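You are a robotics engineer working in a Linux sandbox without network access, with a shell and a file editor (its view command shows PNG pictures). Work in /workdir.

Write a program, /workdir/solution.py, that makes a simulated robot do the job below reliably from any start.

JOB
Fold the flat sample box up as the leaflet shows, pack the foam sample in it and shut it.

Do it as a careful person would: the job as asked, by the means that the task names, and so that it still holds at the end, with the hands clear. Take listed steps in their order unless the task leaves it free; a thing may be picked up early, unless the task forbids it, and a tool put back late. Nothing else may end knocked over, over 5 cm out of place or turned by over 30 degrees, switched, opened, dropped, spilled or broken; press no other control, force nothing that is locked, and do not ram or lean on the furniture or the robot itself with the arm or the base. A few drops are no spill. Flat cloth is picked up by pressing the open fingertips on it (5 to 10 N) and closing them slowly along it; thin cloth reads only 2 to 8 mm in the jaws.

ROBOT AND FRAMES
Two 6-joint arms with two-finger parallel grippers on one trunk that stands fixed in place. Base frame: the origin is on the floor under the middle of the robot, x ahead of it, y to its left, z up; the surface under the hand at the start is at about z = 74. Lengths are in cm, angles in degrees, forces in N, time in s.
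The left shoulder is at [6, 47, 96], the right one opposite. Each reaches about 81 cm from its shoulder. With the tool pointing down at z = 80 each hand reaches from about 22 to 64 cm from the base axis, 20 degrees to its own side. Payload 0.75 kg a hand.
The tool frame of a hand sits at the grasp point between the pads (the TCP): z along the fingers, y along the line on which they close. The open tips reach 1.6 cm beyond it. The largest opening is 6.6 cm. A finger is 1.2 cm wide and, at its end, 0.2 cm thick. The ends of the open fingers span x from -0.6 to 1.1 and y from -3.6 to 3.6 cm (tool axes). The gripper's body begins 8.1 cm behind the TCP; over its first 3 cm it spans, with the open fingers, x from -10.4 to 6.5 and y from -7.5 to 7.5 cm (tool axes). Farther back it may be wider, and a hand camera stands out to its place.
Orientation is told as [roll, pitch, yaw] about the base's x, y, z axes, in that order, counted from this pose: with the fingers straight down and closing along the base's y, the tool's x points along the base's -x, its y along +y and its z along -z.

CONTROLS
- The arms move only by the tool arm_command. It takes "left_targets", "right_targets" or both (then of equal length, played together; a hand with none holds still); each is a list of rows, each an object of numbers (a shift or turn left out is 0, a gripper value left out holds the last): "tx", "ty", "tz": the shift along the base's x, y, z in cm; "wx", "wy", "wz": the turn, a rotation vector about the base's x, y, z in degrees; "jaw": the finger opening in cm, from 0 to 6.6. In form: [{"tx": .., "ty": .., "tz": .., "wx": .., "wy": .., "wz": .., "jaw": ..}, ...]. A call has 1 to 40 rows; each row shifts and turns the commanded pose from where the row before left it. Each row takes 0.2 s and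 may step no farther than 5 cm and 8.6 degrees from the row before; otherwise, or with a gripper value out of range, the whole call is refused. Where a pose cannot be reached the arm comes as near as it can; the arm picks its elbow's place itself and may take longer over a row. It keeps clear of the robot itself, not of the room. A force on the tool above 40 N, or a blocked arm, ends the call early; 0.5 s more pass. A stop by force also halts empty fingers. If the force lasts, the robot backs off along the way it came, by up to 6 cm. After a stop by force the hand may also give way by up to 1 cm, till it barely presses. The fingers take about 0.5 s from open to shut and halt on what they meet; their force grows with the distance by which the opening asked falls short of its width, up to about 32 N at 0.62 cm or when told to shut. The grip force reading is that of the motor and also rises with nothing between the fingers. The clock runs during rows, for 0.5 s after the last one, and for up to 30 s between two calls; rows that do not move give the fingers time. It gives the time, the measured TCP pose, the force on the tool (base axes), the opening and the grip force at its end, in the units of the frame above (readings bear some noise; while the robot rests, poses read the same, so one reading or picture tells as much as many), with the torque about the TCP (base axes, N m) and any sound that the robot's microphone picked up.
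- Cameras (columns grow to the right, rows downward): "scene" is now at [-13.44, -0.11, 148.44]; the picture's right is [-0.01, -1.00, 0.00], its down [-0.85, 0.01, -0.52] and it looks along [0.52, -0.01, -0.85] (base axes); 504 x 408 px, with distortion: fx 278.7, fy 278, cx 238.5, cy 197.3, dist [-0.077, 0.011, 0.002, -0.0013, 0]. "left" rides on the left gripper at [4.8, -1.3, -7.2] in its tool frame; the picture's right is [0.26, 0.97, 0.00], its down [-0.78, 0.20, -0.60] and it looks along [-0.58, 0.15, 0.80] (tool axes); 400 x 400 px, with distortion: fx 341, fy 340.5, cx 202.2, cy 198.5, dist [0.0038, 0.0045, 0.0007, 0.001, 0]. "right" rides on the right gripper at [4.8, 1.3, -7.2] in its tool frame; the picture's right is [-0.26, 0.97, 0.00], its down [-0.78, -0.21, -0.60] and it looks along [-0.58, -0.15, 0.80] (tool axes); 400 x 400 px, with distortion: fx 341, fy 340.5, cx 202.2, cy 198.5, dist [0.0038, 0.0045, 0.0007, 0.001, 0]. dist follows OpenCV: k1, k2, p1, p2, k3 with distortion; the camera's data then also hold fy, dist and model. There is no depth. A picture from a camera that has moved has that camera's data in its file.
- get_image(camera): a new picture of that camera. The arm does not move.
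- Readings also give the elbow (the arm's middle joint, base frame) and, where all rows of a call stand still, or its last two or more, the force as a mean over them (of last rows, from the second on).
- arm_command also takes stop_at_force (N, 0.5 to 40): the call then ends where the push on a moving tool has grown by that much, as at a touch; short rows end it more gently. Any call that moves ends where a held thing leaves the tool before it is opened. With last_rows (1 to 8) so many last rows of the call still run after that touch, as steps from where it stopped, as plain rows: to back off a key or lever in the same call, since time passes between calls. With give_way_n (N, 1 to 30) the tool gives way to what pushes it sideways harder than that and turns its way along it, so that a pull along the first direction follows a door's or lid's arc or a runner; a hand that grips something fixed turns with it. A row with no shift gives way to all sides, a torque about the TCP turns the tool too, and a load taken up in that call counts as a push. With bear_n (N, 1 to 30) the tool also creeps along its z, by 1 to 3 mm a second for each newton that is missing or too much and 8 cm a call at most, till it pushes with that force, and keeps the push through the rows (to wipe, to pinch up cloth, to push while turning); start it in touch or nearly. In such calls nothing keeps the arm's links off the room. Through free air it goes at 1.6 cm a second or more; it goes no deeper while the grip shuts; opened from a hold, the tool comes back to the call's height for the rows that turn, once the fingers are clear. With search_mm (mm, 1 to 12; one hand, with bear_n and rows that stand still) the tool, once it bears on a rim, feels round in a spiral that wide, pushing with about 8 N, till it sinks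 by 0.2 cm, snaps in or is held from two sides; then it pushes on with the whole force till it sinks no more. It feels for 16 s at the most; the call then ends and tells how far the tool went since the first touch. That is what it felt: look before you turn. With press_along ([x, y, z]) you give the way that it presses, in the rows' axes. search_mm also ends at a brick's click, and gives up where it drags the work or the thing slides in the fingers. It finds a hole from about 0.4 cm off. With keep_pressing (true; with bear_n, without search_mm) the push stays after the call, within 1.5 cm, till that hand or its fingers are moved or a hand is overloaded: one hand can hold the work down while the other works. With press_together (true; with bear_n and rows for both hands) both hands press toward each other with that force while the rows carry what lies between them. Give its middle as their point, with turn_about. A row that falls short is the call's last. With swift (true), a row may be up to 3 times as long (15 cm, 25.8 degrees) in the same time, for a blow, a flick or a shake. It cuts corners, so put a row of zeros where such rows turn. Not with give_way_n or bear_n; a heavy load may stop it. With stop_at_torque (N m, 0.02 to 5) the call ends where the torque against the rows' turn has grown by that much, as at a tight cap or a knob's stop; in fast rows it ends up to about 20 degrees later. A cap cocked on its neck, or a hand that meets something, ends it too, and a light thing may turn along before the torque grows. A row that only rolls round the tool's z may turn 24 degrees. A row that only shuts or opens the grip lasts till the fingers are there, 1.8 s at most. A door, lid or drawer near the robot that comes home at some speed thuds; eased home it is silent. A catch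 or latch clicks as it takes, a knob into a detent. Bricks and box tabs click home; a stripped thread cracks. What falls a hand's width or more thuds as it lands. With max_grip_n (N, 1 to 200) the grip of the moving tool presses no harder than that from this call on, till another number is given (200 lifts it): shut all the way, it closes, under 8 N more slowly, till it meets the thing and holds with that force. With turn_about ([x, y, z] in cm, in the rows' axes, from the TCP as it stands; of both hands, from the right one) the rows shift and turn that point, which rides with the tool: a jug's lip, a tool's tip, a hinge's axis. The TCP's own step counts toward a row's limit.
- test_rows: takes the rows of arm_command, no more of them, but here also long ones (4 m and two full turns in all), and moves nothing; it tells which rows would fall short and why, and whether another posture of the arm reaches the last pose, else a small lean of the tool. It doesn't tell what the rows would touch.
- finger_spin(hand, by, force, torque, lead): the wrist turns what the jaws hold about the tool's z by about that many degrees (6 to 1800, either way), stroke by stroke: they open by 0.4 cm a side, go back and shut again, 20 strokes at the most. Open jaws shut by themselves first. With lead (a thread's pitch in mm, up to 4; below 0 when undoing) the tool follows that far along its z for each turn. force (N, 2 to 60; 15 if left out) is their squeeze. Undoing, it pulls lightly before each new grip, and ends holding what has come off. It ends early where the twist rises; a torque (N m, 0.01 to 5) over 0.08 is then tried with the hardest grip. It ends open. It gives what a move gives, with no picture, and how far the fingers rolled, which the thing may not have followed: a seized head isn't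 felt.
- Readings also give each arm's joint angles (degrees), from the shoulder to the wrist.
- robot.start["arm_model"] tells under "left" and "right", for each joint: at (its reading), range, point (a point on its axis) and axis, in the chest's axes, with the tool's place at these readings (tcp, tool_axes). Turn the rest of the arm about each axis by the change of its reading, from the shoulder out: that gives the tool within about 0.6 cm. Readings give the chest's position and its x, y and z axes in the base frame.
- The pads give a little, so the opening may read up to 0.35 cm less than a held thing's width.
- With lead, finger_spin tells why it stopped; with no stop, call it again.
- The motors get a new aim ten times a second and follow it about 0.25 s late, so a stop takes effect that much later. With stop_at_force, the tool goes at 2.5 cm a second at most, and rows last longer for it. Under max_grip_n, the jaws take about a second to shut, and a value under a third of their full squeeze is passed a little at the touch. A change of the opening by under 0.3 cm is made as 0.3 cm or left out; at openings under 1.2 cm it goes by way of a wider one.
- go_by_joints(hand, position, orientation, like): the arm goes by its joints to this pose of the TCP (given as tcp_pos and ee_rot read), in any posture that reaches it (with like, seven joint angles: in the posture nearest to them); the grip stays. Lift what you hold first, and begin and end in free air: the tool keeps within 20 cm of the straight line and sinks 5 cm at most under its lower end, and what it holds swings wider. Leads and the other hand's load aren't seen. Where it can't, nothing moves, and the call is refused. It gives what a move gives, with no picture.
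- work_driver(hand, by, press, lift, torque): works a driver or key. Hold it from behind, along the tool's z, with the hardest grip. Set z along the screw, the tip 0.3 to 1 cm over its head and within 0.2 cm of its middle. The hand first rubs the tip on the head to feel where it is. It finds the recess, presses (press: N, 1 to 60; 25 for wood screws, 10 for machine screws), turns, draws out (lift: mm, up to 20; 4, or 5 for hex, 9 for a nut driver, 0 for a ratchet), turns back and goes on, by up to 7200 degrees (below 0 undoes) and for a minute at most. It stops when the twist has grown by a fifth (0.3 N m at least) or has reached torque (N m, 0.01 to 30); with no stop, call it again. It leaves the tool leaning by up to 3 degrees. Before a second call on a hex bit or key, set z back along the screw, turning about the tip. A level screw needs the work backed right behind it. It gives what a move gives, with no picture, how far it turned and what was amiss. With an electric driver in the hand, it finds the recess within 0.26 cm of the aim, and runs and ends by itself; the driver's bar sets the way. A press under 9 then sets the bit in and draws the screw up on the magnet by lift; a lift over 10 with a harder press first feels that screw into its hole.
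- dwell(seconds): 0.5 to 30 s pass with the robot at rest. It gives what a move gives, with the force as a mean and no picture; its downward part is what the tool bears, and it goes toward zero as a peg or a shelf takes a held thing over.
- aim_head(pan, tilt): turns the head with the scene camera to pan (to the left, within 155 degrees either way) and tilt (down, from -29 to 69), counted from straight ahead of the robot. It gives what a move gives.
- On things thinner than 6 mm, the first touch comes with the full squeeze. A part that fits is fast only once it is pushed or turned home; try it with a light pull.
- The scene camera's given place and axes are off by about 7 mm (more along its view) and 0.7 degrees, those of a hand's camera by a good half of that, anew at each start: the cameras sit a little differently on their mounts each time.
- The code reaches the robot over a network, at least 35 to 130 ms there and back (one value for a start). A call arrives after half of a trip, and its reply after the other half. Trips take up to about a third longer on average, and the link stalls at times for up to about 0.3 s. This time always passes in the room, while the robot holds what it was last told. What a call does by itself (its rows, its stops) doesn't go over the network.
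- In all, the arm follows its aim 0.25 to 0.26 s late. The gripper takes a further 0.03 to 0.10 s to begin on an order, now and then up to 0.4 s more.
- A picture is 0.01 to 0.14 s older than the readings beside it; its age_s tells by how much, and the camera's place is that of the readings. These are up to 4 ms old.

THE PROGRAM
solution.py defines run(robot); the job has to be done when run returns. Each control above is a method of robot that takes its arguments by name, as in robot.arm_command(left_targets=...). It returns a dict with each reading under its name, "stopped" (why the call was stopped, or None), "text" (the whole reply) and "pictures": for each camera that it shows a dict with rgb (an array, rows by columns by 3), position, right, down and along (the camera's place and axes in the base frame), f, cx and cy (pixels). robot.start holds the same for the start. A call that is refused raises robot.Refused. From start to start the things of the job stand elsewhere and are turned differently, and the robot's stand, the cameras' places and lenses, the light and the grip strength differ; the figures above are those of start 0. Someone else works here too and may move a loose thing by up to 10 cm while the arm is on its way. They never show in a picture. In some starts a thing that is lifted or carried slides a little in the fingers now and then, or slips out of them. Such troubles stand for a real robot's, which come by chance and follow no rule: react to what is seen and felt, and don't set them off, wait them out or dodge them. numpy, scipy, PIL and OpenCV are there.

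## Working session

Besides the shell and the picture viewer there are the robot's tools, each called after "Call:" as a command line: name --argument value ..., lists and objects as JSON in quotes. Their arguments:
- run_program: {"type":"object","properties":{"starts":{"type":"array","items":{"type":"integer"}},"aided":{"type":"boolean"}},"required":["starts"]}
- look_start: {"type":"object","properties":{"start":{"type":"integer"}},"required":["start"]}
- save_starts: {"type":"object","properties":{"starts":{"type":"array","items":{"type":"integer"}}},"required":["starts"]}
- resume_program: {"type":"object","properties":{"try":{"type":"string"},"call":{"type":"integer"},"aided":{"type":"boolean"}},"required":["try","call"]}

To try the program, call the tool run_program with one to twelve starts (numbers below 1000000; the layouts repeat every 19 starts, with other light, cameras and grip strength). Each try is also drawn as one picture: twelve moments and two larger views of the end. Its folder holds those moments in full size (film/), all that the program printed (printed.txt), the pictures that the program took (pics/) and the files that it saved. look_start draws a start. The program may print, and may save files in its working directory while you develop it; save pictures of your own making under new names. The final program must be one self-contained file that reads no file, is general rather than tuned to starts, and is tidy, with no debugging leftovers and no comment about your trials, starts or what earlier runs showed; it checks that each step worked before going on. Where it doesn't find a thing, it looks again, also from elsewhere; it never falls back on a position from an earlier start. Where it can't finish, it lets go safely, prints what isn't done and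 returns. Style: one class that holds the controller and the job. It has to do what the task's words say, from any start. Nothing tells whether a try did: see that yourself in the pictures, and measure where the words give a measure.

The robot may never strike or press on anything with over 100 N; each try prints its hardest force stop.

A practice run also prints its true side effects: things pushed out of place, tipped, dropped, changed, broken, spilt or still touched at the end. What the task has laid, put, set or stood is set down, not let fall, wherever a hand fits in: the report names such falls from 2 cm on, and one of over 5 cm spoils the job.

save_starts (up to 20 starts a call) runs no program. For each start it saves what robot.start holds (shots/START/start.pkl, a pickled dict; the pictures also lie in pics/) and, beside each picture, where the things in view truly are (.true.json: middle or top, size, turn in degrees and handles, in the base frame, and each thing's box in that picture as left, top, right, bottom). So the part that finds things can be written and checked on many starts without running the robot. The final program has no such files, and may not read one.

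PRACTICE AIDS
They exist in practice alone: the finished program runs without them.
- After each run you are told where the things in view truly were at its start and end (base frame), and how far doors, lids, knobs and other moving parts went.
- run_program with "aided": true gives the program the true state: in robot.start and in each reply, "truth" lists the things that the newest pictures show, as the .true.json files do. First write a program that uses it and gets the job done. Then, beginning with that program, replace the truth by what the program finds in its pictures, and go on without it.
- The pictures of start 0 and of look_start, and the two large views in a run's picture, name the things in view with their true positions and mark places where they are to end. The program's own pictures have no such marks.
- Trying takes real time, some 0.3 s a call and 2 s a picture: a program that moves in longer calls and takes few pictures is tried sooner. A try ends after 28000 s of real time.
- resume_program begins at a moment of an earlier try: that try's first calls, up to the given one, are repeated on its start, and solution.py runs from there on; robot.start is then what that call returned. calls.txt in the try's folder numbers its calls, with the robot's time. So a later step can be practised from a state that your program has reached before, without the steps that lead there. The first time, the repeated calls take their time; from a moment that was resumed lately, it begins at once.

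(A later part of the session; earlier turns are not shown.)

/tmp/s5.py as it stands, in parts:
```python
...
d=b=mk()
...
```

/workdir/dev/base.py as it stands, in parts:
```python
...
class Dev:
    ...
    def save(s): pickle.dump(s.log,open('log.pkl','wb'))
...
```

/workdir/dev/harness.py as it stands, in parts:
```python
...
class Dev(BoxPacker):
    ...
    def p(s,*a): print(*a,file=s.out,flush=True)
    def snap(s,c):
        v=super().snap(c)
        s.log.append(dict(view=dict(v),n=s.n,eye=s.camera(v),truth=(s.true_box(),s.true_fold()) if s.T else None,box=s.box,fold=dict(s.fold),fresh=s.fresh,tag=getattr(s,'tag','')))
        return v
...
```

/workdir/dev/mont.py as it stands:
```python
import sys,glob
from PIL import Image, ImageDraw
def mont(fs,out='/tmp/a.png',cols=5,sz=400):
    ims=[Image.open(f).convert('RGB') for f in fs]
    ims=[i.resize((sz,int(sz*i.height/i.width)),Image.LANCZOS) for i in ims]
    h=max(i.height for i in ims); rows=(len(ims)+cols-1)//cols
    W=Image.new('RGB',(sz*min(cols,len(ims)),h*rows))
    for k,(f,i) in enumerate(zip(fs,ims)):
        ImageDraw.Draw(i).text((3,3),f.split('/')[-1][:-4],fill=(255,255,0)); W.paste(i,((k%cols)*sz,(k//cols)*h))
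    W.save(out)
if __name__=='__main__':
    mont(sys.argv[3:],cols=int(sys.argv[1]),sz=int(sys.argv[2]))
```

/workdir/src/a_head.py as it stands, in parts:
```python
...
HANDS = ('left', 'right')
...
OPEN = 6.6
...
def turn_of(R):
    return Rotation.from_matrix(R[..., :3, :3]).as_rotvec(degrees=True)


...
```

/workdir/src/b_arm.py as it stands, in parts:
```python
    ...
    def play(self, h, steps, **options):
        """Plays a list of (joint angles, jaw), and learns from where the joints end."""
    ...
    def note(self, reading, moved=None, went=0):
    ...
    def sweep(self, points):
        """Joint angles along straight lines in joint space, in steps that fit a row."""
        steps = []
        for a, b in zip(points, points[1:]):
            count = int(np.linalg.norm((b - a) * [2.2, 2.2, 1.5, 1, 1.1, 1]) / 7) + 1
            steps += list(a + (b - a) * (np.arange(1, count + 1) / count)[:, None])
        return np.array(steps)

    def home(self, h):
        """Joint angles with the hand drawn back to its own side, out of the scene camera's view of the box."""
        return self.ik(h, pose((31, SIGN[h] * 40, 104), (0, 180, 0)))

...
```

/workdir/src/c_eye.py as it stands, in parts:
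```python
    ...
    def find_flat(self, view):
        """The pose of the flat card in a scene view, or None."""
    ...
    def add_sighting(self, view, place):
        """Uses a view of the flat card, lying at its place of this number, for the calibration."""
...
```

```bash
cd /workdir; cat mk.sh o.sh v.sh; cat dev/harness.py dev/lib.py; for f in x1 x5 x7 x8 x9; do echo "#### $f"; cat dev/$f.py; done
```

```text
#!/bin/bash
# mk.sh experiment [checkpoint]
cd /workdir
if [ -n "$2" ]; then R="'/workdir/runs/$2.pkl'"; else R=None; fi
(cat src/[a-y]_*.py; echo "RESUME=$R"; cat dev/harness.py dev/lib.py dev/$1.py) > solution.py
python3 -m py_compile solution.py
#!/bin/bash
r=$(ls -d /workdir/runs/* | tail -1); echo $r; cat $r/out.txt | sed 's/ j6.[56][0-9]*\/[0-9.]*//g; s/  */ /g; s/\[ /[/g; s/ \]/]/g'; date +%H:%M
#!/bin/bash
./o.sh | sed 's/front=[0-9]* top=[0-9]* inner=[0-9]* //; s/[fn]s=[0-9]* [fn]fe=[0-9]* //g'; python3 dev/mont.py ${1:-3} ${2:-400} $(ls -d runs/* | tail -1)/pics/*.png

import pickle, time, traceback
np.set_printoptions(precision=2,suppress=True,linewidth=200)
class Tap:
    def __init__(s,r,own): s.r=r; s.own=own; s.start=r.start; s.Refused=r.Refused
    def __getattr__(s,n):
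        def f(**k):
            o=getattr(s.r,n)(**k); s.own.got(o,n); return o
        return f
class Dev(BoxPacker):
    def __init__(s,robot):
        s.n=0; s.T={}; s.log=[]; s.out=open('out.txt','w'); s.clock=0; s.txt=open('texts.txt','w'); s.fresh=set()
        s.got(robot.start,'start'); s.n=0
        super().__init__(Tap(robot,s))
        if RESUME:
            s.__dict__.update(pickle.load(open(RESUME,'rb'))); s.pressing=dict(s.pressing or {})
    def got(s,o,n):
        print(s.n+1,n,o.get('text','').split('truth')[0][:1500],file=s.txt,flush=True)
        s.n+=1; s.clock=o.get('clock',s.clock)
        for t in o.get('truth',[]): s.T[t['name'].replace('flat sample box ','')]=t
        s.fresh={t['name'].replace('flat sample box ','') for t in o.get('truth',[])}
    def p(s,*a): print(*a,file=s.out,flush=True)
    def snap(s,c):
        v=super().snap(c)
        s.log.append(dict(view=dict(v),n=s.n,eye=s.camera(v),truth=(s.true_box(),s.true_fold()) if s.T else None,box=s.box,fold=dict(s.fold),fresh=s.fresh,tag=getattr(s,'tag','')))
        return v
    def mark(s,name):
        d={k:v for k,v in s.__dict__.items() if k not in('robot','out','log','txt')}
        pickle.dump(d,open(f'ck_{name}.pkl','wb')); s.p(f'== {name} call {s.n} t={s.clock:.0f} cpu={time.process_time():.0f}')
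    TN={'front':'front wall','top':'wall top','inner':'inner wall','back':'back wall','lid':'lid','flap':'lid flap'}
    for e,f in (('far','right'),('near','left')):
        TN.update({f'{e} side':f'{f} side',f'{e} front ear':f'{f} front ear',f'{e} back ear':f'{f} back ear',f'{e} wing':f'{f} lid wing'})
    def true_fold(s): return {n:float(s.T[s.TN[n]]['now']) if n in s.TN and s.TN[n] in s.T else 0.0 for n in NAMES}
    def true_box(s):
        ref={'front wall':(0,-9.05),'back wall':(0,8.85),'left side':(-9.62,-.115),'right side':(9.62,-.115)}
        k=[n for n in ref if n in s.T and n in s.fresh]
        if len(k)<2: return None
        A=np.array([ref[n] for n in k])@[1,1j]; P=np.array([s.T[n]['pivot'][:2] for n in k])@[1,1j]
        z=((P-P.mean())*np.conj(A-A.mean())).sum(); z/=abs(z); c=P.mean()-z*A.mean()
        return getattr(s,'G',np.eye(4))@pose((c.real,c.imag,TABLE),(0,0,np.degrees(np.angle(z))))
    def cheat(s):
        b=s.true_box()
        if b is not None: s.box=b
        s.fold=s.true_fold()
    def brief(s,tag,*hands):
        b=s.true_box(); t=s.T.get('flat sample box',{})
        bb=b if b is not None else s.box
        s.p(f'{tag} #{s.n}',*[f"{h[0]}:{carry(inverse(bb)@s.tool(h),TIP)} miss{s.miss(h)} j{s.reading[h+'_opening']}/{s.reading[h+'_finger_force']}" for h in hands],
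            'box',None if b is None else np.r_[b[:2,3],turn_of(b)[2]].round(1),*(['z',t.get('centre',[0,0,0])[2],'tilt',t.get('tilt')] if t.get('tilt') else []),
            ' '.join(f"{''.join(w[0] for w in k.split()) if ' ' in k else k}={v:.0f}" for k,v in s.true_fold().items() if abs(v)>.7))
def run(robot):
    d=Dev(robot)
    try: main(d)
    except Exception: d.p(traceback.format_exc()); print('EXC')
    finally:
        for l in d.log: l['view'].pop('redness',None)
        pickle.dump(d.log,open('log.pkl','wb')); d.p('end',d.n,d.clock)
def ear(d,h,name,over,hold=5):
    d.cheat(); side=name.split()[0]+' side'; d.fold[side]=87
    F=d.crease(name,14.64*(1 if 'far' in name else -1)); down=-np.sign(F[2,1]); a=d.fold[name]
    W=lambda *k,**kw:d.ear_way(down,*k,**kw)
    way=W([a],3,-3)+W(np.arange(0,over+1,20)); d.p(name,'merit',d.merit(h,F,way))
    d.approach(h,F,way); d.go(h,F,W([a],3)); d.settle(h); d.go(h,F,W([a])); d.brief('start',h)
    d.go(h,F,W(np.linspace(a,90,9))); d.brief(' ',h); d.go(h,F,W(np.linspace(90,over,8))); d.brief(' ',h)
    d.dwell(hold); d.brief('held',h); d.go(h,F,W(np.linspace(over,90,7))+W([90],2.5)+W([90],2.5,-3)); d.brief('free',h)
def drag(d,h,x,y,B):
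    up=np.array([0,-SIGN[h]*sin(20),-cos(20)])
    P=lambda z,j:d.stance((x,y,z),up,(1,0,0),j)
    d.approach(h,d.box,[P(8,4),P(2.5,4)])
    d.go(h,d.box,[P(2.5,4)]); d.settle(h); d.go(h,d.box,[P(2.5,0)]); d.brief('pinch',h)
    d.go(h,B,[P(2.6,0)],1); d.settle(h); d.go(h,B,[P(2.6,4),P(8,4)]); d.snap('scene'); d.brief('dragged',h); d.cheat()
def e(a): return np.array([cos(a),sin(a)])
def spot(a,f,r=3.7): return 5.25*e(a)+.5*e(a+f*.3)+r*e(a+f)+CARD/2*e(a+f-90)
def snd(d):
    l=[l for l in d.reading['text'].split('\n') if 'sound' in l or 'hear' in l or 'click' in l]
    if l: d.p(l)

def foam(d,F,P,h='right'):
    G=lambda z,j:d.stance((0,0,z),np.array([0,0,-1.]),(0,1,0),j)
    d.approach(h,F,[G(7,OPEN),G(1,OPEN)]); d.go(h,F,[G(4,OPEN)]); d.settle(h); d.go(h,F,[G(.6,OPEN)],1); d.brief("at",h); d.go(h,F,[G(.6,0)],max_grip_n=4); d.dwell(1.5); d.brief("shut",h); d.go(h,F,[G(8,0)]); d.brief('up',h)
    P=max((P@pose(turn=(0,0,a)) for a in (0,90,180,270)),key=lambda P:d.leeway(h,d.ik(h,[T for T,_ in d.placed(h,P,[G(8,0),G(.8,0)])])))
    d.travel(h,d.ik(h,d.placed(h,P,[G(9,0)])[0][0]))
    d.go(h,P,[G(.8,0)]); d.settle(h); d.brief("set",h); d.go(h,P,[G(.8,OPEN)],max_grip_n=200); d.go(h,P,[G(9,OPEN)]); d.foam=P
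def over(d,h,name,y,top,hold):
    L=5.16; lean=20*SIGN[h]*(1 if 'far' in name else -1); d.cheat(); F=d.crease(name,y)
    way=[d.chisel(3,8,0,lean)]+d.sweep_way(L,(70,90,110,130,150,top),lean)
    d.approach(h,F,way); d.go(h,F,way[1:],.8); d.brief('over',h); d.dwell(hold); d.brief('held',h)
    d.go(h,F,d.sweep_way(L,(150,130,110,80,60),lean)+[d.chisel(3,8,0,lean)],1.5); d.brief('free',h)
def snd(d):
    l=[l for l in d.reading['text'].split('truth')[0].split('\n') if l and not l.startswith(('left','right','chest','head','clock'))]
    if l: d.p(l)
def E(a): return np.array([cos(a),0,sin(a)])
def corner(bk,l): return 5.15*E(bk)+17.15*E(bk+l)
def fgrip(d,bk,l,f,r=1.5,j=0):
    A=bk+l+f; return d.stance(corner(bk,l)+r*E(A),-E(A),E(A-90),j)
def wall(d,j,z=2.2,x=0,l=0): return d.stance((x,-8.8,z+.48*sin(l)),np.array([sin(l),0,-cos(l)]),(0,-1,0),j)
def tipped(a): return pose((0,-9.1,0),(a,0,0))@pose((0,9.1,0))
#### x1
def main(d):
    d.play({h:[(p,OPEN) for p in d.sweep([d.goal[h],d.home(h)])] for h in HANDS})
    d.note(d.robot.aim_head(pan=0,tilt=56),{})
    v=d.snap('scene'); d.box=d.find_flat(v); d.p(d.box[:2,3],turn_of(d.box)); d.p(d.add_sighting(v,0))
    L=d.T.get('leaflet for the sample box')
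    if L: d.leaflet=pose((*L['centre'][:2],TABLE),(0,0,L['yaw']+90))@pose((-9.65,0,0))
    F=d.T['foam sample']; d.foam=pose((*F['centre'][:2],TABLE),(0,0,F['yaw']))
    d.calibrate(); d.brief('scene')
    for h in HANDS:
        d.survey(h,0,7); d.p(h,len(d.sightings),d.offset[h],d.mount[h],d.box[:2,3],turn_of(d.box)[2],'miss',d.miss(h))
        d.travel(h,d.home(h))
    d.snap('scene'); d.brief('cal',*HANDS); d.p(d.offset,d.mount,d.box[:2,3],turn_of(d.box)[2])
    d.mark('cal')
    for h in HANDS:
        s=SIGN[h]
        for x,y,lean,yaw in ((0,0,25,90),(8,8*s,10,0),(-6,4*s,30,-90)):
            T=d.box@pose((x,y,0),(-s*lean,0,0))@pose(turn=(0,0,yaw))@pose(turn=(0,180,0))@pose(-TIP)
            up=lambda z:pose((0,0,z))@T
            d.p('leeway',d.leeway(h,d.ik(h,up(3))),d.room(h,d.ik(h,up(0))))
            d.travel(h,d.ik(h,up(3))); d.brief('over',h); d.settle(h); d.brief('settled',h)
            for z in (1,-.3,-1.0,1):
                d.pressing={h} if z<0 else set(); d.move({h:[(up(z),OPEN)]},step=1); d.brief(f'  z={z}',h)
            d.move({h:[(up(3),OPEN)]})
        d.travel(h,d.home(h))
#### x5
def side(d,h,name,y):
    L=5.16; lean=20*SIGN[h]*(1 if 'far' in name else -1)
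    d.cheat(); d.approach(h,d.crease(name,y),[d.chisel(L+.8,6),d.chisel(L+.8,0)]+d.sweep_way(L,(30,90,150),lean))
    for k in range(6):
        d.cheat()
        if d.fold[name]>10: break
        r=d.pry(h,name,y,L); d.brief(f'pry {r:.2f}',h)
    F=d.crease(name,y); a=d.fold[name]
    d.go(h,F,[d.chisel(L+.8,max(.1,L*sin(a)-1.1))]); d.go(h,F,d.sweep_way(L,np.arange(a,91,15),lean),.8); d.brief('90',h)
    d.go(h,F,d.sweep_way(L,(110,130,150),lean),.8); d.brief('150',h); d.dwell(5); d.brief('held',h)
    d.go(h,F,d.sweep_way(L,(130,110,80,60),lean)+[d.chisel(3,8,0,lean)],1.5); d.brief('free',h)
def main(d):
    d.snap('scene'); d.cheat(); d.flip['right']=0
    side(d,'left','far side',4)
    d.lift_off('right'); d.travel('right',d.home('right')); d.snap('scene'); d.cheat(); d.mark('far')
    h='left'; up=np.array([0,-sin(20),-cos(20)])
    P=lambda z,j,dx=0:d.stance((9.62+dx,3,z),up,(1,0,0),j)
    d.approach(h,d.box,[P(8,4),P(2.5,4)])
    d.go(h,d.box,[P(2.5,4)]); d.settle(h); d.go(h,d.box,[P(2.5,0)]); d.brief('pinch',h)
    for z in (1.5,4):
        d.go(h,d.box,[P(2.5+z,0,-z*z/48)],1); d.brief(f'lift {z}',h); d.p(d.T['flat sample box'])
    d.go(h,d.box,[P(2.5,0)],1); d.brief('down',h)
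    B=pose((39,3,TABLE),(0,0,10)); d.go(h,B,[P(2.6,0)],1); d.settle(h); d.go(h,B,[P(2.6,4),P(8,4)]); d.snap('scene'); d.brief('dragged',h); d.cheat()
    d.hold(h,(0,6)); d.brief('hold',h)
    side(d,'right','near side',-5); d.snap('scene'); d.mark('sides')
#### x7
def main(d):
    F=d.T['foam sample']; d.p(d.G); d.foam=d.G@pose((36.8,-24.4,TABLE),(0,0,47)); h='right'
    G=lambda z,j:d.stance((0,0,z),np.array([0,0,-1.]),(0,1,0),j)
    d.approach(h,d.foam,[G(12,OPEN),G(1,OPEN)]); d.snap(h)
    d.go(h,d.foam,[G(5,OPEN)]); d.settle(h); d.snap(h)
    d.go(h,d.foam,[G(.8,OPEN)],1); d.brief('at',h)
    for j in (5.4,5.0,4.6):
        d.go(h,d.foam,[G(.8,j)]); d.brief('grip',h)
    d.go(h,d.foam,[G(5,4.6)]); d.brief('up',h); d.snap(h)
    P=pose((46,-31,TABLE),(0,0,0))
    d.go(h,P,[G(5,4.6),G(.8,4.6)]); d.settle(h); d.go(h,P,[G(.8,OPEN),G(8,OPEN)]); d.foam=P; d.snap('scene'); d.p(d.T['foam sample']); d.cheat()
    d.hold('left',(0,1)); d.brief('hold','left'); d.mark('D')
    name='front'; L=10.8
    Fr=d.crease(name,0)
    d.approach(h,Fr,[d.chisel(L+.8,6),d.chisel(L+.8,0)])
    d.go(h,Fr,[d.chisel(L+.8,.6)]); d.settle(h); d.pressing[h]=.4
    d.go(h,Fr,[d.chisel(L+.8,-CARD/2)],.5); d.go(h,Fr,[d.chisel(L-.9,-CARD/2)],.5); del d.pressing[h]; d.brief('pre',h); d.snap(h)
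    for a in (4,8,14,20,26,32):
        d.go(h,Fr,[d.chisel((L-.9)*cos(a),L*sin(a)-CARD/2)],.2); d.brief(f'a={a}',h); d.p(d.fingertip(h,Fr,1))
    d.snap(h); d.go(h,Fr,[d.chisel(L+.8,L*sin(32))]); d.brief('off',h); d.snap('scene'); d.brief('off',h); d.mark('pried')
#### x8
def main(d):
    h='right'; d.cheat(); XR=4.5; F=d.crease('front',XR)
    def upper(p,t,j,l=0): return d.chisel(*(p+j*e(-t)),t,l,j)
    def both(f,a,r):
        p=spot(a,f,r); v=p-3.5*e(a)-(CARD/2,0)
        return upper(p,max(0,np.degrees(np.arctan2(v[1],-v[0]))),np.hypot(v[0],max(v[1],0)))
    w2=[upper(spot(a,f,r),55,6.4) for a,f,r in ((35,20,4.6),(43,21,4.6),(62,23,4.6),(80,26,4.6),(87,36,4.6),(89,50,4.6),(88,62,4.55))]
    w3=[both(f,a,r) for f,a,r in ((74,85,4.5),(88,83,4.4),(72,80,4.6),(58,80,4.6),(72,81,4.4),(86,82,4.1),(98,83,3.9),(110,84,3.8),(125,86,3.8),(140,87,3.6),(155,88,3.5))]
    d.flip[h]=1
    d.go(h,F,w2[:1]); d.go(h,F,w2[1:]+w3[:2],.7); d.brief('88',h); d.pressing[h]=0
    for k in range(4,len(w3)):
        d.go(h,F,[(w3[k][0],w3[k][1]+.3)],.7,max_grip_n=7); d.brief(f'w{k} {w3[k][1]:.1f}',h)
    B=d.box
    d.go(h,B,[wall(d,.9,2.4,XR)],.7); d.go(h,B,[wall(d,0,2.4,XR)],max_grip_n=12); d.brief('pinch',h)
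    d.lift_off('left'); g='left'; d.snap('scene'); d.brief('alone',h); d.cheat(); B0=B; B=d.box
    P=lambda z,dy=0:d.stance((-7.5,-8.6+dy,z),np.array([sin(4),-sin(24),-cos(24)]),(cos(4),0,sin(4)),3.5,1)
    d.p(d.merit(g,B,[P(9),P(5.3)])); d.approach(g,B,[P(9),P(5.3)]); d.go(g,B,[P(6.6)]); d.settle(g); d.brief('over',g,h); d.snap(g); d.snap('scene'); d.mark('over')
    for p in (.5,2.5,4):
        d.pressing[g]=p; d.go(g,B,[P(5.5)],.5); d.brief(f'p{p}',g); d.p(d.fingertip(g,B,1)); d.p(d.reading[g+'_force']); snd(d)
    for z in (1.9,1.3,.7,0,-.7):
        d.go(h,B0,[wall(d,0,z,XR)],.3); d.brief(f'z{z}',g,h); snd(d); d.p(d.reading[g+'_force'],d.reading[h+'_force'])
        if 'click' in d.reading['text']: break
    d.lift_off(g); d.go(h,B,[wall(d,3,1.2,XR)],max_grip_n=200); d.brief('done'); d.mark('latched')
#### x9
def main(d):
    foam(d,d.G@pose((36.8,-24.4,TABLE),(0,0,47)),pose((47,-32,TABLE)))
    over(d,'right','near side',-4,163,3); d.travel('right',d.home('right'))
    d.lift_off('left'); d.travel('left',d.home('left')); d.snap('scene'); d.cheat(); d.hold('right',(0,-4))
    over(d,'left','far side',4,168,1); d.travel('left',d.home('left')); d.snap('scene'); d.brief('sides'); d.mark('sides')
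    ear(d,'left','near back ear',160,2); ear(d,'left','far back ear',165,1)
    d.travel('left',d.home('left')); d.lift_off('right'); d.travel('right',d.home('right')); d.snap('scene'); d.cheat()
    d.hold('left',(0,1))
    ear(d,'right','near front ear',155,2); ear(d,'right','far front ear',160,1)
    d.travel('right',d.home('right')); d.snap('scene'); d.cheat(); d.brief('ears'); d.mark('ears')
    h='right'; d.approach(h,d.crease('inner',0),[d.chisel(5.85,6),d.chisel(5.85,0)]); d.pry(h,'inner',0,5.05); d.snap('scene'); d.brief('pried',h); d.mark('pried')
```

```bash
cd /workdir; for f in x12 x13 x14 off; do echo "#### $f"; cat dev/$f.py; done; cat /tmp/l1.py
```

```text
#### x12
def main(d):
    h='right'; g='left'; d.lift_off(h); d.cheat(); B=d.box
    d.approach(h,B,[wall(d,4,8),wall(d,4)]); d.go(h,B,[wall(d,4)]); d.settle(h); d.go(h,B,[wall(d,0)]); d.brief('pinch',h); d.cheat()
    F=d.crease('back',0)
    w=[d.chisel(28,5,50),d.chisel(28,.65,50),d.chisel(23.5,.65,50)]+[fgrip(d,*a) for a in ((5,5,30),(30,10,25),(60,10,20),(90,5,10))]
    d.approach(g,F,w); d.go(g,F,w[1:2]); d.settle(g); d.brief('wait',g)
    for a in (8,16,24):
        d.go(h,B@tipped(a),[wall(d,0)]); d.snap('scene'); d.brief(f'tip {a}',h); d.p(d.T['flat sample box']['centre'],d.T['lid flap']['centre'])
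    d.snap(g); d.go(g,F,w[2:3]); d.go(h,B,[wall(d,0)]); d.snap('scene'); d.brief('down',g,h); d.snap(g)
    d.go(g,F,[fgrip(d,5,3,32,1.5,3)]); d.brief('in',g); d.go(g,F,[fgrip(d,5,3,32,1.5,0)]); d.brief('grip',g)
    for a in ((30,10,10),(60,10,5),(80,8,2),(92,3,0)):
        d.go(g,F,[fgrip(d,*a)]); d.brief(f'{a}',g,h)
    d.snap('scene'); d.dwell(2); d.go(g,F,[fgrip(d,75,3,2),fgrip(d,55,3,5)]); d.brief('back',g); d.mark('raised')
    d.go(g,F,[fgrip(d,55,3,5,1.5,4),fgrip(d,55,3,5,8,4)]); d.snap('scene'); d.brief('free',g); d.cheat()
    for n in ('far wing','near wing'):
        F=d.crease(n,29.3); down=-np.sign(F[:3,1]@d.panel_poses(d.box,d.fold)['lid'][:3,1]); W=lambda *k:d.ear_way(down,*k)
        way=W([0],4,-7)+W(np.arange(0,151,25)); d.p(n,d.merit(g,F,way))
        d.approach(g,F,way); d.go(g,F,W([0],4)); d.settle(g); d.go(g,F,W([0])); d.brief('start',g)
        d.go(g,F,W(np.linspace(0,90,9))); d.brief(' ',g); d.go(g,F,W(np.linspace(90,150,7))); d.brief(' ',g); d.snap('scene')
        d.dwell(2); d.go(g,F,W(np.linspace(150,85,7))+W([85],3)+W([85],3,-7)); d.snap('scene'); d.brief('free',g); d.cheat()
    d.mark('wings')
#### x13
def main(d):
    h='right'; g='left'; d.snap('scene'); d.cheat(); B=d.box
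    for n in ('near wing','far wing'):
        F=d.crease(n,29.3); down=-np.sign(F[:3,1]@d.panel_poses(d.box,d.fold)['lid'][:3,1]); W=lambda *k:d.ear_way(down,*k); a=d.fold[n]
        way=W([a],4,-7)+W(np.arange(80,165,20)); d.p(n,d.merit(g,F,way))
        d.approach(g,F,way); d.go(g,F,W([a],4)); d.settle(g); d.go(g,F,W([a])); d.brief('start',g)
        d.go(g,F,W(np.linspace(a,163,9))); d.brief(' ',g)
        d.dwell(2); d.go(g,F,W(np.linspace(163,90,7))+W([90],3)+W([90],3,-7)); d.snap('scene'); d.brief('free',g); d.cheat()
    F=d.crease('back',0); f=d.fold; d.mark('wings')
    a0=(f['back'],f['lid'],f['flap']+10); bk=f['back']+f['lid']
    path=[(bk,0,a) for a in (40,70,100,124)]
    w=[fgrip(d,*a0,8,4),fgrip(d,*a0,2.2,4)]+[fgrip(d,*a,2.2) for a in path]
    d.p(d.merit(g,F,w)); d.approach(g,F,w); d.go(g,F,w[1:2]); d.settle(g); d.go(g,F,[fgrip(d,*a0,2.2)]); d.brief('grip',g)
    d.go(g,F,w[2:]); d.brief('over',g)
    d.dwell(2); d.go(g,F,[fgrip(d,bk,0,a,2.2) for a in (100,70)]+[fgrip(d,bk,0,70,2.2,3),fgrip(d,bk,0,70,8,3)]); d.snap('scene'); d.brief('free',g); d.cheat()
    d.travel(g,d.home(g),OPEN)
    d.go(h,B,[wall(d,4),wall(d,4,9)]); d.snap('scene'); d.cheat(); d.brief('off'); d.mark('flap')
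    close(d)
def close(d):
    h='right'; g='left'; d.snap('scene'); d.cheat(); B=d.box; F=d.crease('back',0); H=np.array([0,0,5.15])
    S=lambda y,z,j=OPEN,l=45:d.stance((0,y,z),np.array([0,sin(l),-cos(l)]),(1,0,0),j)
    d.approach(h,B,[S(-8.3,10),S(-8.3,5.6)]); d.go(h,B,[S(-8.3,6.8)]); d.settle(h); d.pressing[h]=0; d.go(h,B,[S(-8.3,5.6)],.6); d.pressing[h]=1.4; d.play(h,[(d.goal[h],OPEN)]); d.brief('press',h)
    push=lambda p,lean:d.stance(p+.3*E(90-lean+60),-E(90-lean),(0,1,0),3)
    a=d.fold['back']+.77*d.fold['lid']; w=[push(26*E(a),50),push(24.5*E(a-7),50),push(21*E(a-5),50),push(20.7*E(a+5),52),push(20.7*E(a+15),55),push(20.5*E(50),55),push(19*E(70),55),push(14*E(80),55),push(H+8*E(100),50),push(H+8*E(120),45),push(H+8*E(130),42),push(H+8*E(140),38),push(H+8*E(148),30)]
    d.p(d.merit(g,F,w)); d.approach(g,F,w); d.go(g,F,w[1:3]); d.go(g,F,w[3:7]); d.brief('up',g)
    for k,s in enumerate(w[7:]):
        d.go(g,F,[s],1); d.brief(f'{k}',g)
    d.snap('scene'); d.mark('ajar')
    if d.true_fold()['lid']<48: return
    for r,a in ((10,154),(11,157)):
        d.go(g,F,[push(H+r*E(a),30)],1); d.brief(f'{r} {a}',g)
    d.pressing.pop(h); d.go(h,B,[S(-9,7),S(-12,8.5)]); d.snap('scene'); d.brief('let go',g,h); d.snap(h); d.mark('wide')
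    d.go(h,B,[S(-7.4,8.5)],.7); d.brief('flap in',g,h)
    d.go(g,F,[push(H+11*E(164),30)],1); d.brief('164',g); d.go(h,B,[S(-7.5,7)],.7); d.brief('flap in',g,h)
    d.go(g,F,[push(H+11*E(169),30)],1); d.brief('169',g); d.snap('scene'); d.go(h,B,[S(-12,7)],.7); d.brief('out',g,h)
    for a in (174,178,181):
        d.go(g,F,[push(H+12*E(a),30)],1); d.brief(f'{a}',g); snd(d)
    d.lift_off(g); d.brief('free',g); d.dwell(5); d.brief('later'); d.snap('scene'); d.snap(h); d.mark('shut')
#### x14
def close(d):
    h='right'; g='left'; d.snap('scene'); d.cheat(); B=d.box; F=d.crease('back',0); H=np.array([0,0,5.15])
    S=lambda y,z,j=OPEN,l=45:d.stance((0,y,z),np.array([0,sin(l),-cos(l)]),(1,0,0),j)
    d.approach(h,B,[S(-8.3,10),S(-8.3,5.6)]); d.go(h,B,[S(-8.3,6.8)]); d.settle(h); d.pressing[h]=0; d.go(h,B,[S(-8.3,5.6)],.6); d.pressing[h]=1.4; d.play(h,[(d.goal[h],OPEN)]); d.brief('press',h)
    push=lambda p,lean:d.stance(p+.3*E(90-lean+60),-E(90-lean),(0,1,0),3)
    a=d.fold['back']+.77*d.fold['lid']; w=[push(26*E(a),50),push(24.5*E(a-7),50),push(21*E(a-5),50),push(20.7*E(a+5),52),push(20.7*E(a+15),55),push(20.5*E(50),55),push(19*E(70),55),push(14*E(80),55),push(H+8*E(100),50),push(H+8*E(120),45),push(H+8*E(130),42),push(H+8*E(140),38),push(H+8*E(148),30)]
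    d.p(d.merit(g,F,w)); d.approach(g,F,w); d.go(g,F,w[1:3]); d.go(g,F,w[3:7]); d.brief('up',g)
    for k,s in enumerate(w[7:]):
        d.go(g,F,[s],1); d.brief(f'{k}',g)
    d.snap('scene'); d.mark('ajar')
    if d.true_fold()['lid']<48: return
    for r,a in ((10,154),(11,157)):
        d.go(g,F,[push(H+r*E(a),30)],1); d.brief(f'{r} {a}',g)
    d.pressing.pop(h); d.go(h,B,[S(-9,7),S(-12,8.5)]); d.snap('scene'); d.brief('let go',g,h); d.snap(h); d.mark('wide')
    d.go(h,B,[S(-7.4,8.5)],.7); d.brief('flap in',g,h)
    d.go(g,F,[push(H+11*E(164),30)],1); d.brief('164',g); d.go(h,B,[S(-7.5,7)],.7); d.brief('flap in',g,h)
    d.go(g,F,[push(H+11*E(169),30)],1); d.brief('169',g); d.snap('scene'); d.go(h,B,[S(-12,7)],.7); d.brief('out',g,h)
    for a in (174,178,181):
        d.go(g,F,[push(H+12*E(a),30)],1); d.brief(f'{a}',g); snd(d)
    d.lift_off(g); d.brief('free',g); d.dwell(5); d.brief('later'); d.snap('scene'); d.snap(h); d.mark('shut')
#### off
import sys,pickle,glob,types,numpy as np
np.set_printoptions(precision=1,suppress=True,linewidth=220)
src=''.join(open(f).read() for f in sorted(glob.glob('/workdir/src/[a-y]_*.py')))
exec(compile(src,'src','exec'),globals())
def mk(n=4):
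    class R: start=pickle.load(open(f'/workdir/shots/{n}/start.pkl','rb'))
    b=BoxPacker(R)
    for h in HANDS: b.goal[h]=b.home(h)
    return b
def fmap(b,f,xs=range(27,43,2),ys=range(-12,17,4),yaws=(-10,0,10,20,30)):
    print('      '+'   '.join(f'yaw {w:3d} y={ys[0]}..{ys[-1]}'.ljust(3*len(ys)) for w in yaws))
    for x in xs:
        row=[]
        for w in yaws:
            s=''
            for y in ys:
                b.box=pose((x,y,TABLE),(0,0,w))
                for h in HANDS: b.goal[h]=b.home(h)
                m=f(); s+='  .' if m<0 else f'{min(m,9):3.0f}'
            row.append(s)
        print(f'x={x:3d}',' | '.join(row))
def held(b,h,at):
    way=b.holding_way(h,at); m=b.merit(h,b.box,way); b.goal[h]=b.ik(h,b.placed(h,b.box,way)[-1][0]); return m
exec(open('/workdir/dev/off.py').read())
from PIL import Image
L=[]
for f in sorted(glob.glob('/workdir/runs/0[2-5]*/log.pkl')):
    for l in pickle.load(open(f,'rb')):
        if l.get('truth') and l['truth'][0] is not None: L.append((f.split('/')[-2],l))
print(len(L), sum(l['view']['name']=='scene' for _,l in L))
pickle.dump(L,open('/tmp/L.pkl','wb'))
S=[(r,l) for r,l in L if l['view']['name']=='scene']
b=mk(); out=[]
for r,l in S[::len(S)//12][:12]:
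    c=b.project(l['view'],l['eye'],carry(l['truth'][0],[(0,6,2)]))[0].astype(int)
    im=l['view']['rgb'][c[1]-55:c[1]+45,c[0]-95:c[0]+95]
    im=cv2.resize(im,None,fx=2.7,fy=2.7,interpolation=cv2.INTER_CUBIC); cv2.putText(im,r[:3],(5,15),0,.5,(255,255,0)); out.append(im)
Image.fromarray(np.vstack([np.hstack(out[i:i+3]) for i in range(0,12,3)])).save('/tmp/a.png')
```

View /workdir/start0/pics/000_scene.png

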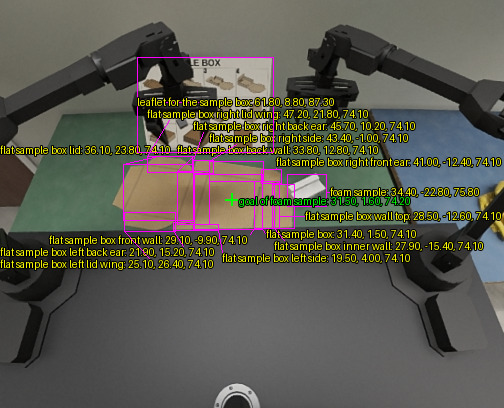

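```bash
cd /workdir; cat > /tmp/m.py <<'E'
import pickle,numpy as np,cv2
from PIL import Image
out=[]
for n in range(20):
    s=pickle.load(open(f'/workdir/shots/{min(n,18)}/start.pkl','rb'))
    im=s['pictures']['scene']['rgb'][20:280].copy(); im=cv2.resize(im,None,fx=.75,fy=.75,interpolation=cv2.INTER_AREA); cv2.putText(im,str(n),(5,15),0,.5,(255,255,0)); out.append(im)
Image.fromarray(np.vstack([np.hstack(out[i:i+4]) for i in range(0,20,4)])).save('/tmp/a.png')
E
python3 /tmp/m.py; ls shots; cat shots/0/pics/*scene*.true.json | head -c 3000; ls runs/059*
```

```text
0
1
10
11
12
13
14
15
16
17
18
2
3
4
5
6
7
8
9
{"time_s": 0.0, "things": [{"name": "flat sample box", "centre": [31.4, 1.5, 74.1], "size": [19.2, 17.9, 0.2], "yaw": -12.0, "tilt": 0, "foot_top_z": [74.0, 74.2], "box": [194, 174, 262, 229]}, {"name": "foam sample", "centre": [34.4, -22.8, 75.8], "size": [11.0, 5.6, 3.4], "yaw": 118.0, "tilt": 1, "foot_top_z": [74.0, 77.7], "box": [287, 174, 326, 206]}, {"name": "flat sample box inside", "top": [31.5, 1.6, 74.2], "size": [16.6, 14.6], "yaw": -12.0}, {"name": "flat sample box right front ear", "centre": [41.0, -12.4, 74.1], "handles": [[40.1, -14.5, 74.1]], "moves": "turns", "axis": [-0.98, 0.2, 0.0], "pivot": [41.6, -9.6, 74.1], "now": -0.0, "shut_open": [90.0, 0.0], "box": [261, 169, 281, 183]}, {"name": "flat sample box inner wall", "centre": [27.9, -15.4, 74.1], "handles": [[27.6, -17.1, 74.1]], "moves": "turns", "axis": [-0.98, 0.2, 0.0], "pivot": [28.4, -12.9, 74.1], "now": -0.0, "shut_open": [90.0, 0.0], "box": [274, 184, 294, 228]}, {"name": "flat sample box wall top", "centre": [28.5, -12.6, 74.1], "moves": "turns", "axis": [-0.98, 0.2, 0.0], "pivot": [28.5, -12.4, 74.1], "now": -0.0, "shut_open": [90.0, 0.0], "box": [272, 184, 279, 228]}, {"name":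 "flat sample box front wall", "centre": [29.1, -9.9, 74.1], "moves": "turns", "axis": [-0.98, 0.2, 0.0], "pivot": [29.6, -7.3, 74.1], "now": -0.0, "shut_open": [90.0, 0.0], "box": [254, 181, 279, 228]}, {"name": "flat sample box back wall", "centre": [33.8, 12.8, 74.1], "moves": "turns", "axis": [0.98, -0.2, 0.0], "pivot": [33.3, 10.2, 74.1], "now": -0.0, "shut_open": [90.0, 0.0], "box": [177, 171, 209, 224]}, {"name": "flat sample box left back ear", "centre": [21.9, 15.2, 74.1], "handles": [[23.3, 17.1, 74.1]], "moves": "turns", "axis": [0.98, -0.2, 0.0], "pivot": [21.2, 12.5, 74.1], "now": 0.0, "shut_open": [90.0, 0.0], "box": [173, 222, 194, 230]}, {"name": "flat sample box left side", "centre": [19.5, 4.0, 74.1], "moves": "turns", "axis": [0.2, 0.98, 0.0], "pivot": [22.0, 3.4, 74.1], "now": 0.0, "shut_open": [90.0, 0.0], "box": [193, 224, 218, 230]}, {"name": "flat sample box right side", "centre": [43.4, -1.0, 74.1], "moves": "turns", "axis": [-0.2, -0.98, 0.0], "pivot": [40.8, -0.5, 74.1], "now": 0.0, "shut_open": [90.0, 0.0], "box": [209, 161, 263, 181]}, {"name": "flat sample box lid", "centre": [36.1, 23.8, 74.1], "moves": "turns", "axis": [0.98, -0.2, 0.0], "pivot": [34.3, 15.3, 74.1], "now": 0.0, "shut_open": [90.0, 0.0], "box": [123, 164, 193, 220]}, {"name": "flat sample box left lid wing", "centre": [25.1, 26.4, 74.1], "handles": [[23.7, 28.0, 74.1]], "moves": "turns", "axis": [0.2, 0.98, 0.0], "pivot": [27.0, 25.7, 74.1], "now": 0.0, "shut_open": [90.0, 0.0], "box": [124, 212, 175, 231]}, {"name": "flat sample box right back ear", "centre": [45.7, 10.2, 74.1], "handles": [[45.7, 12.4, 74.1]], "moves": "turns", "axis": [0.98, -0.2, 0.0], "pivot": [45.2, 7.5, 74.1], "now": 0.0, "shut_open": [90.0, 0.0], "box": [193, 160, 213, 173]}, {"name": "flat sample box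 right lid wing", "cecalls.txt
ck_latched.pkl
ck_over.pkl
film
film.png
log.pkl
out.txt
pics
printed.txt
solution.py
texts.txt
```

View /tmp/a.png

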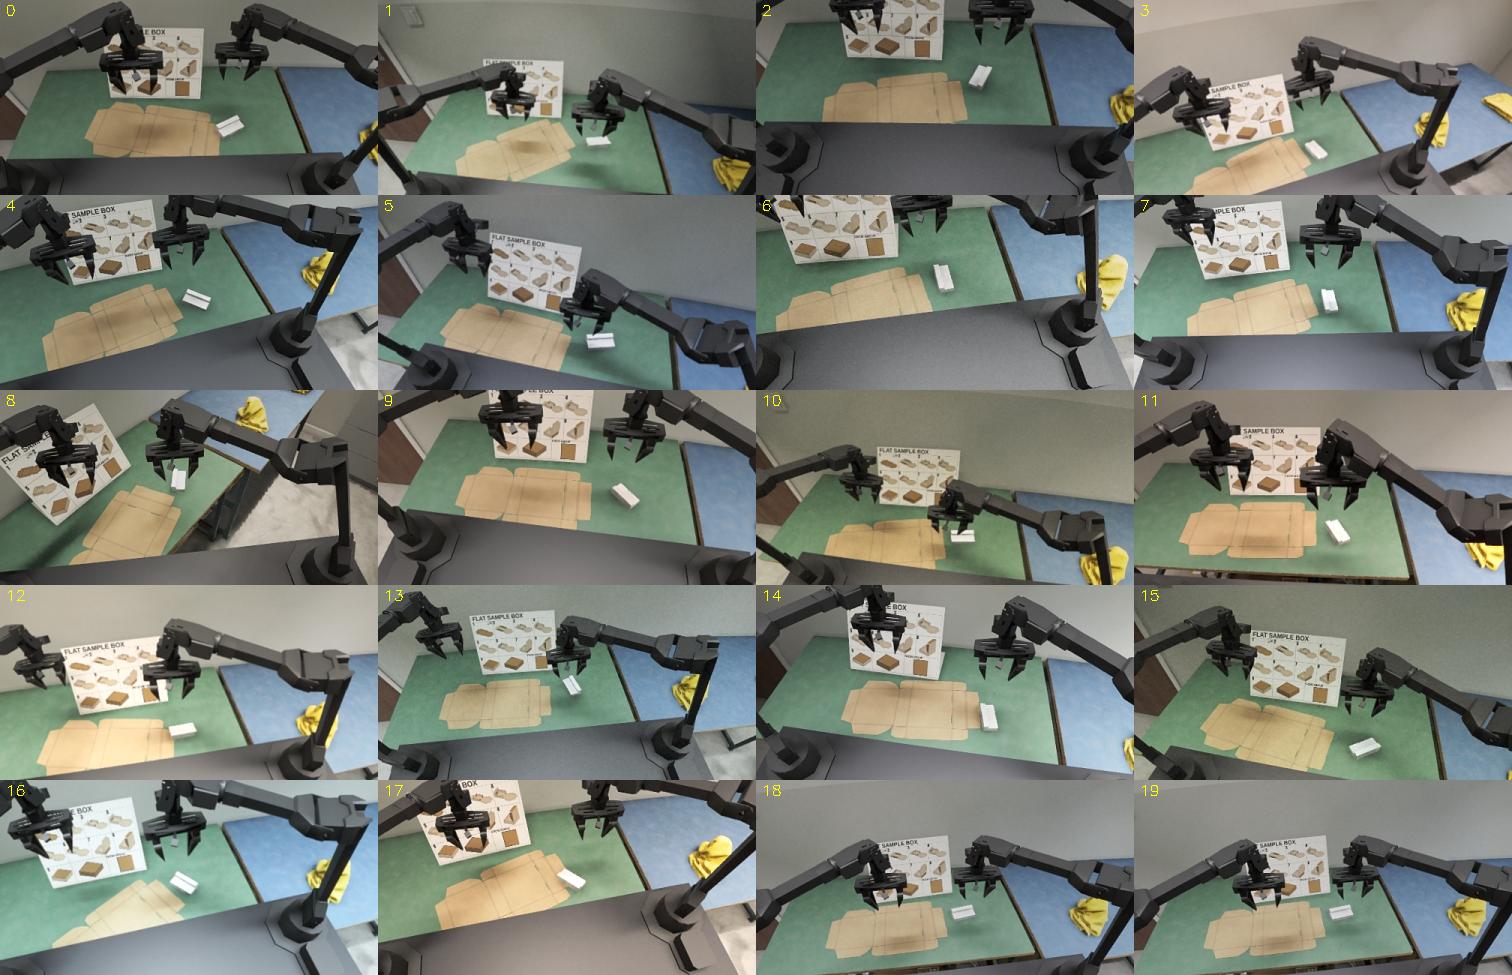

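```bash
cd /workdir; cat > dev/x20.py <<'E'
def main(d):
    for h in HANDS: d.play(h,[(p,OPEN) for p in d.sweep([d.goal[h],d.home(h)])])
    d.note(d.robot.aim_head(pan=0,tilt=56))
    v=d.snap('scene'); d.log[-1]['T']=d.T; d.box=d.find_flat(v); d.p(d.box[:2,3],turn_of(d.box)); d.p(d.add_sighting(v,0))
E
./mk.sh x20
```

```text
(no output)
```

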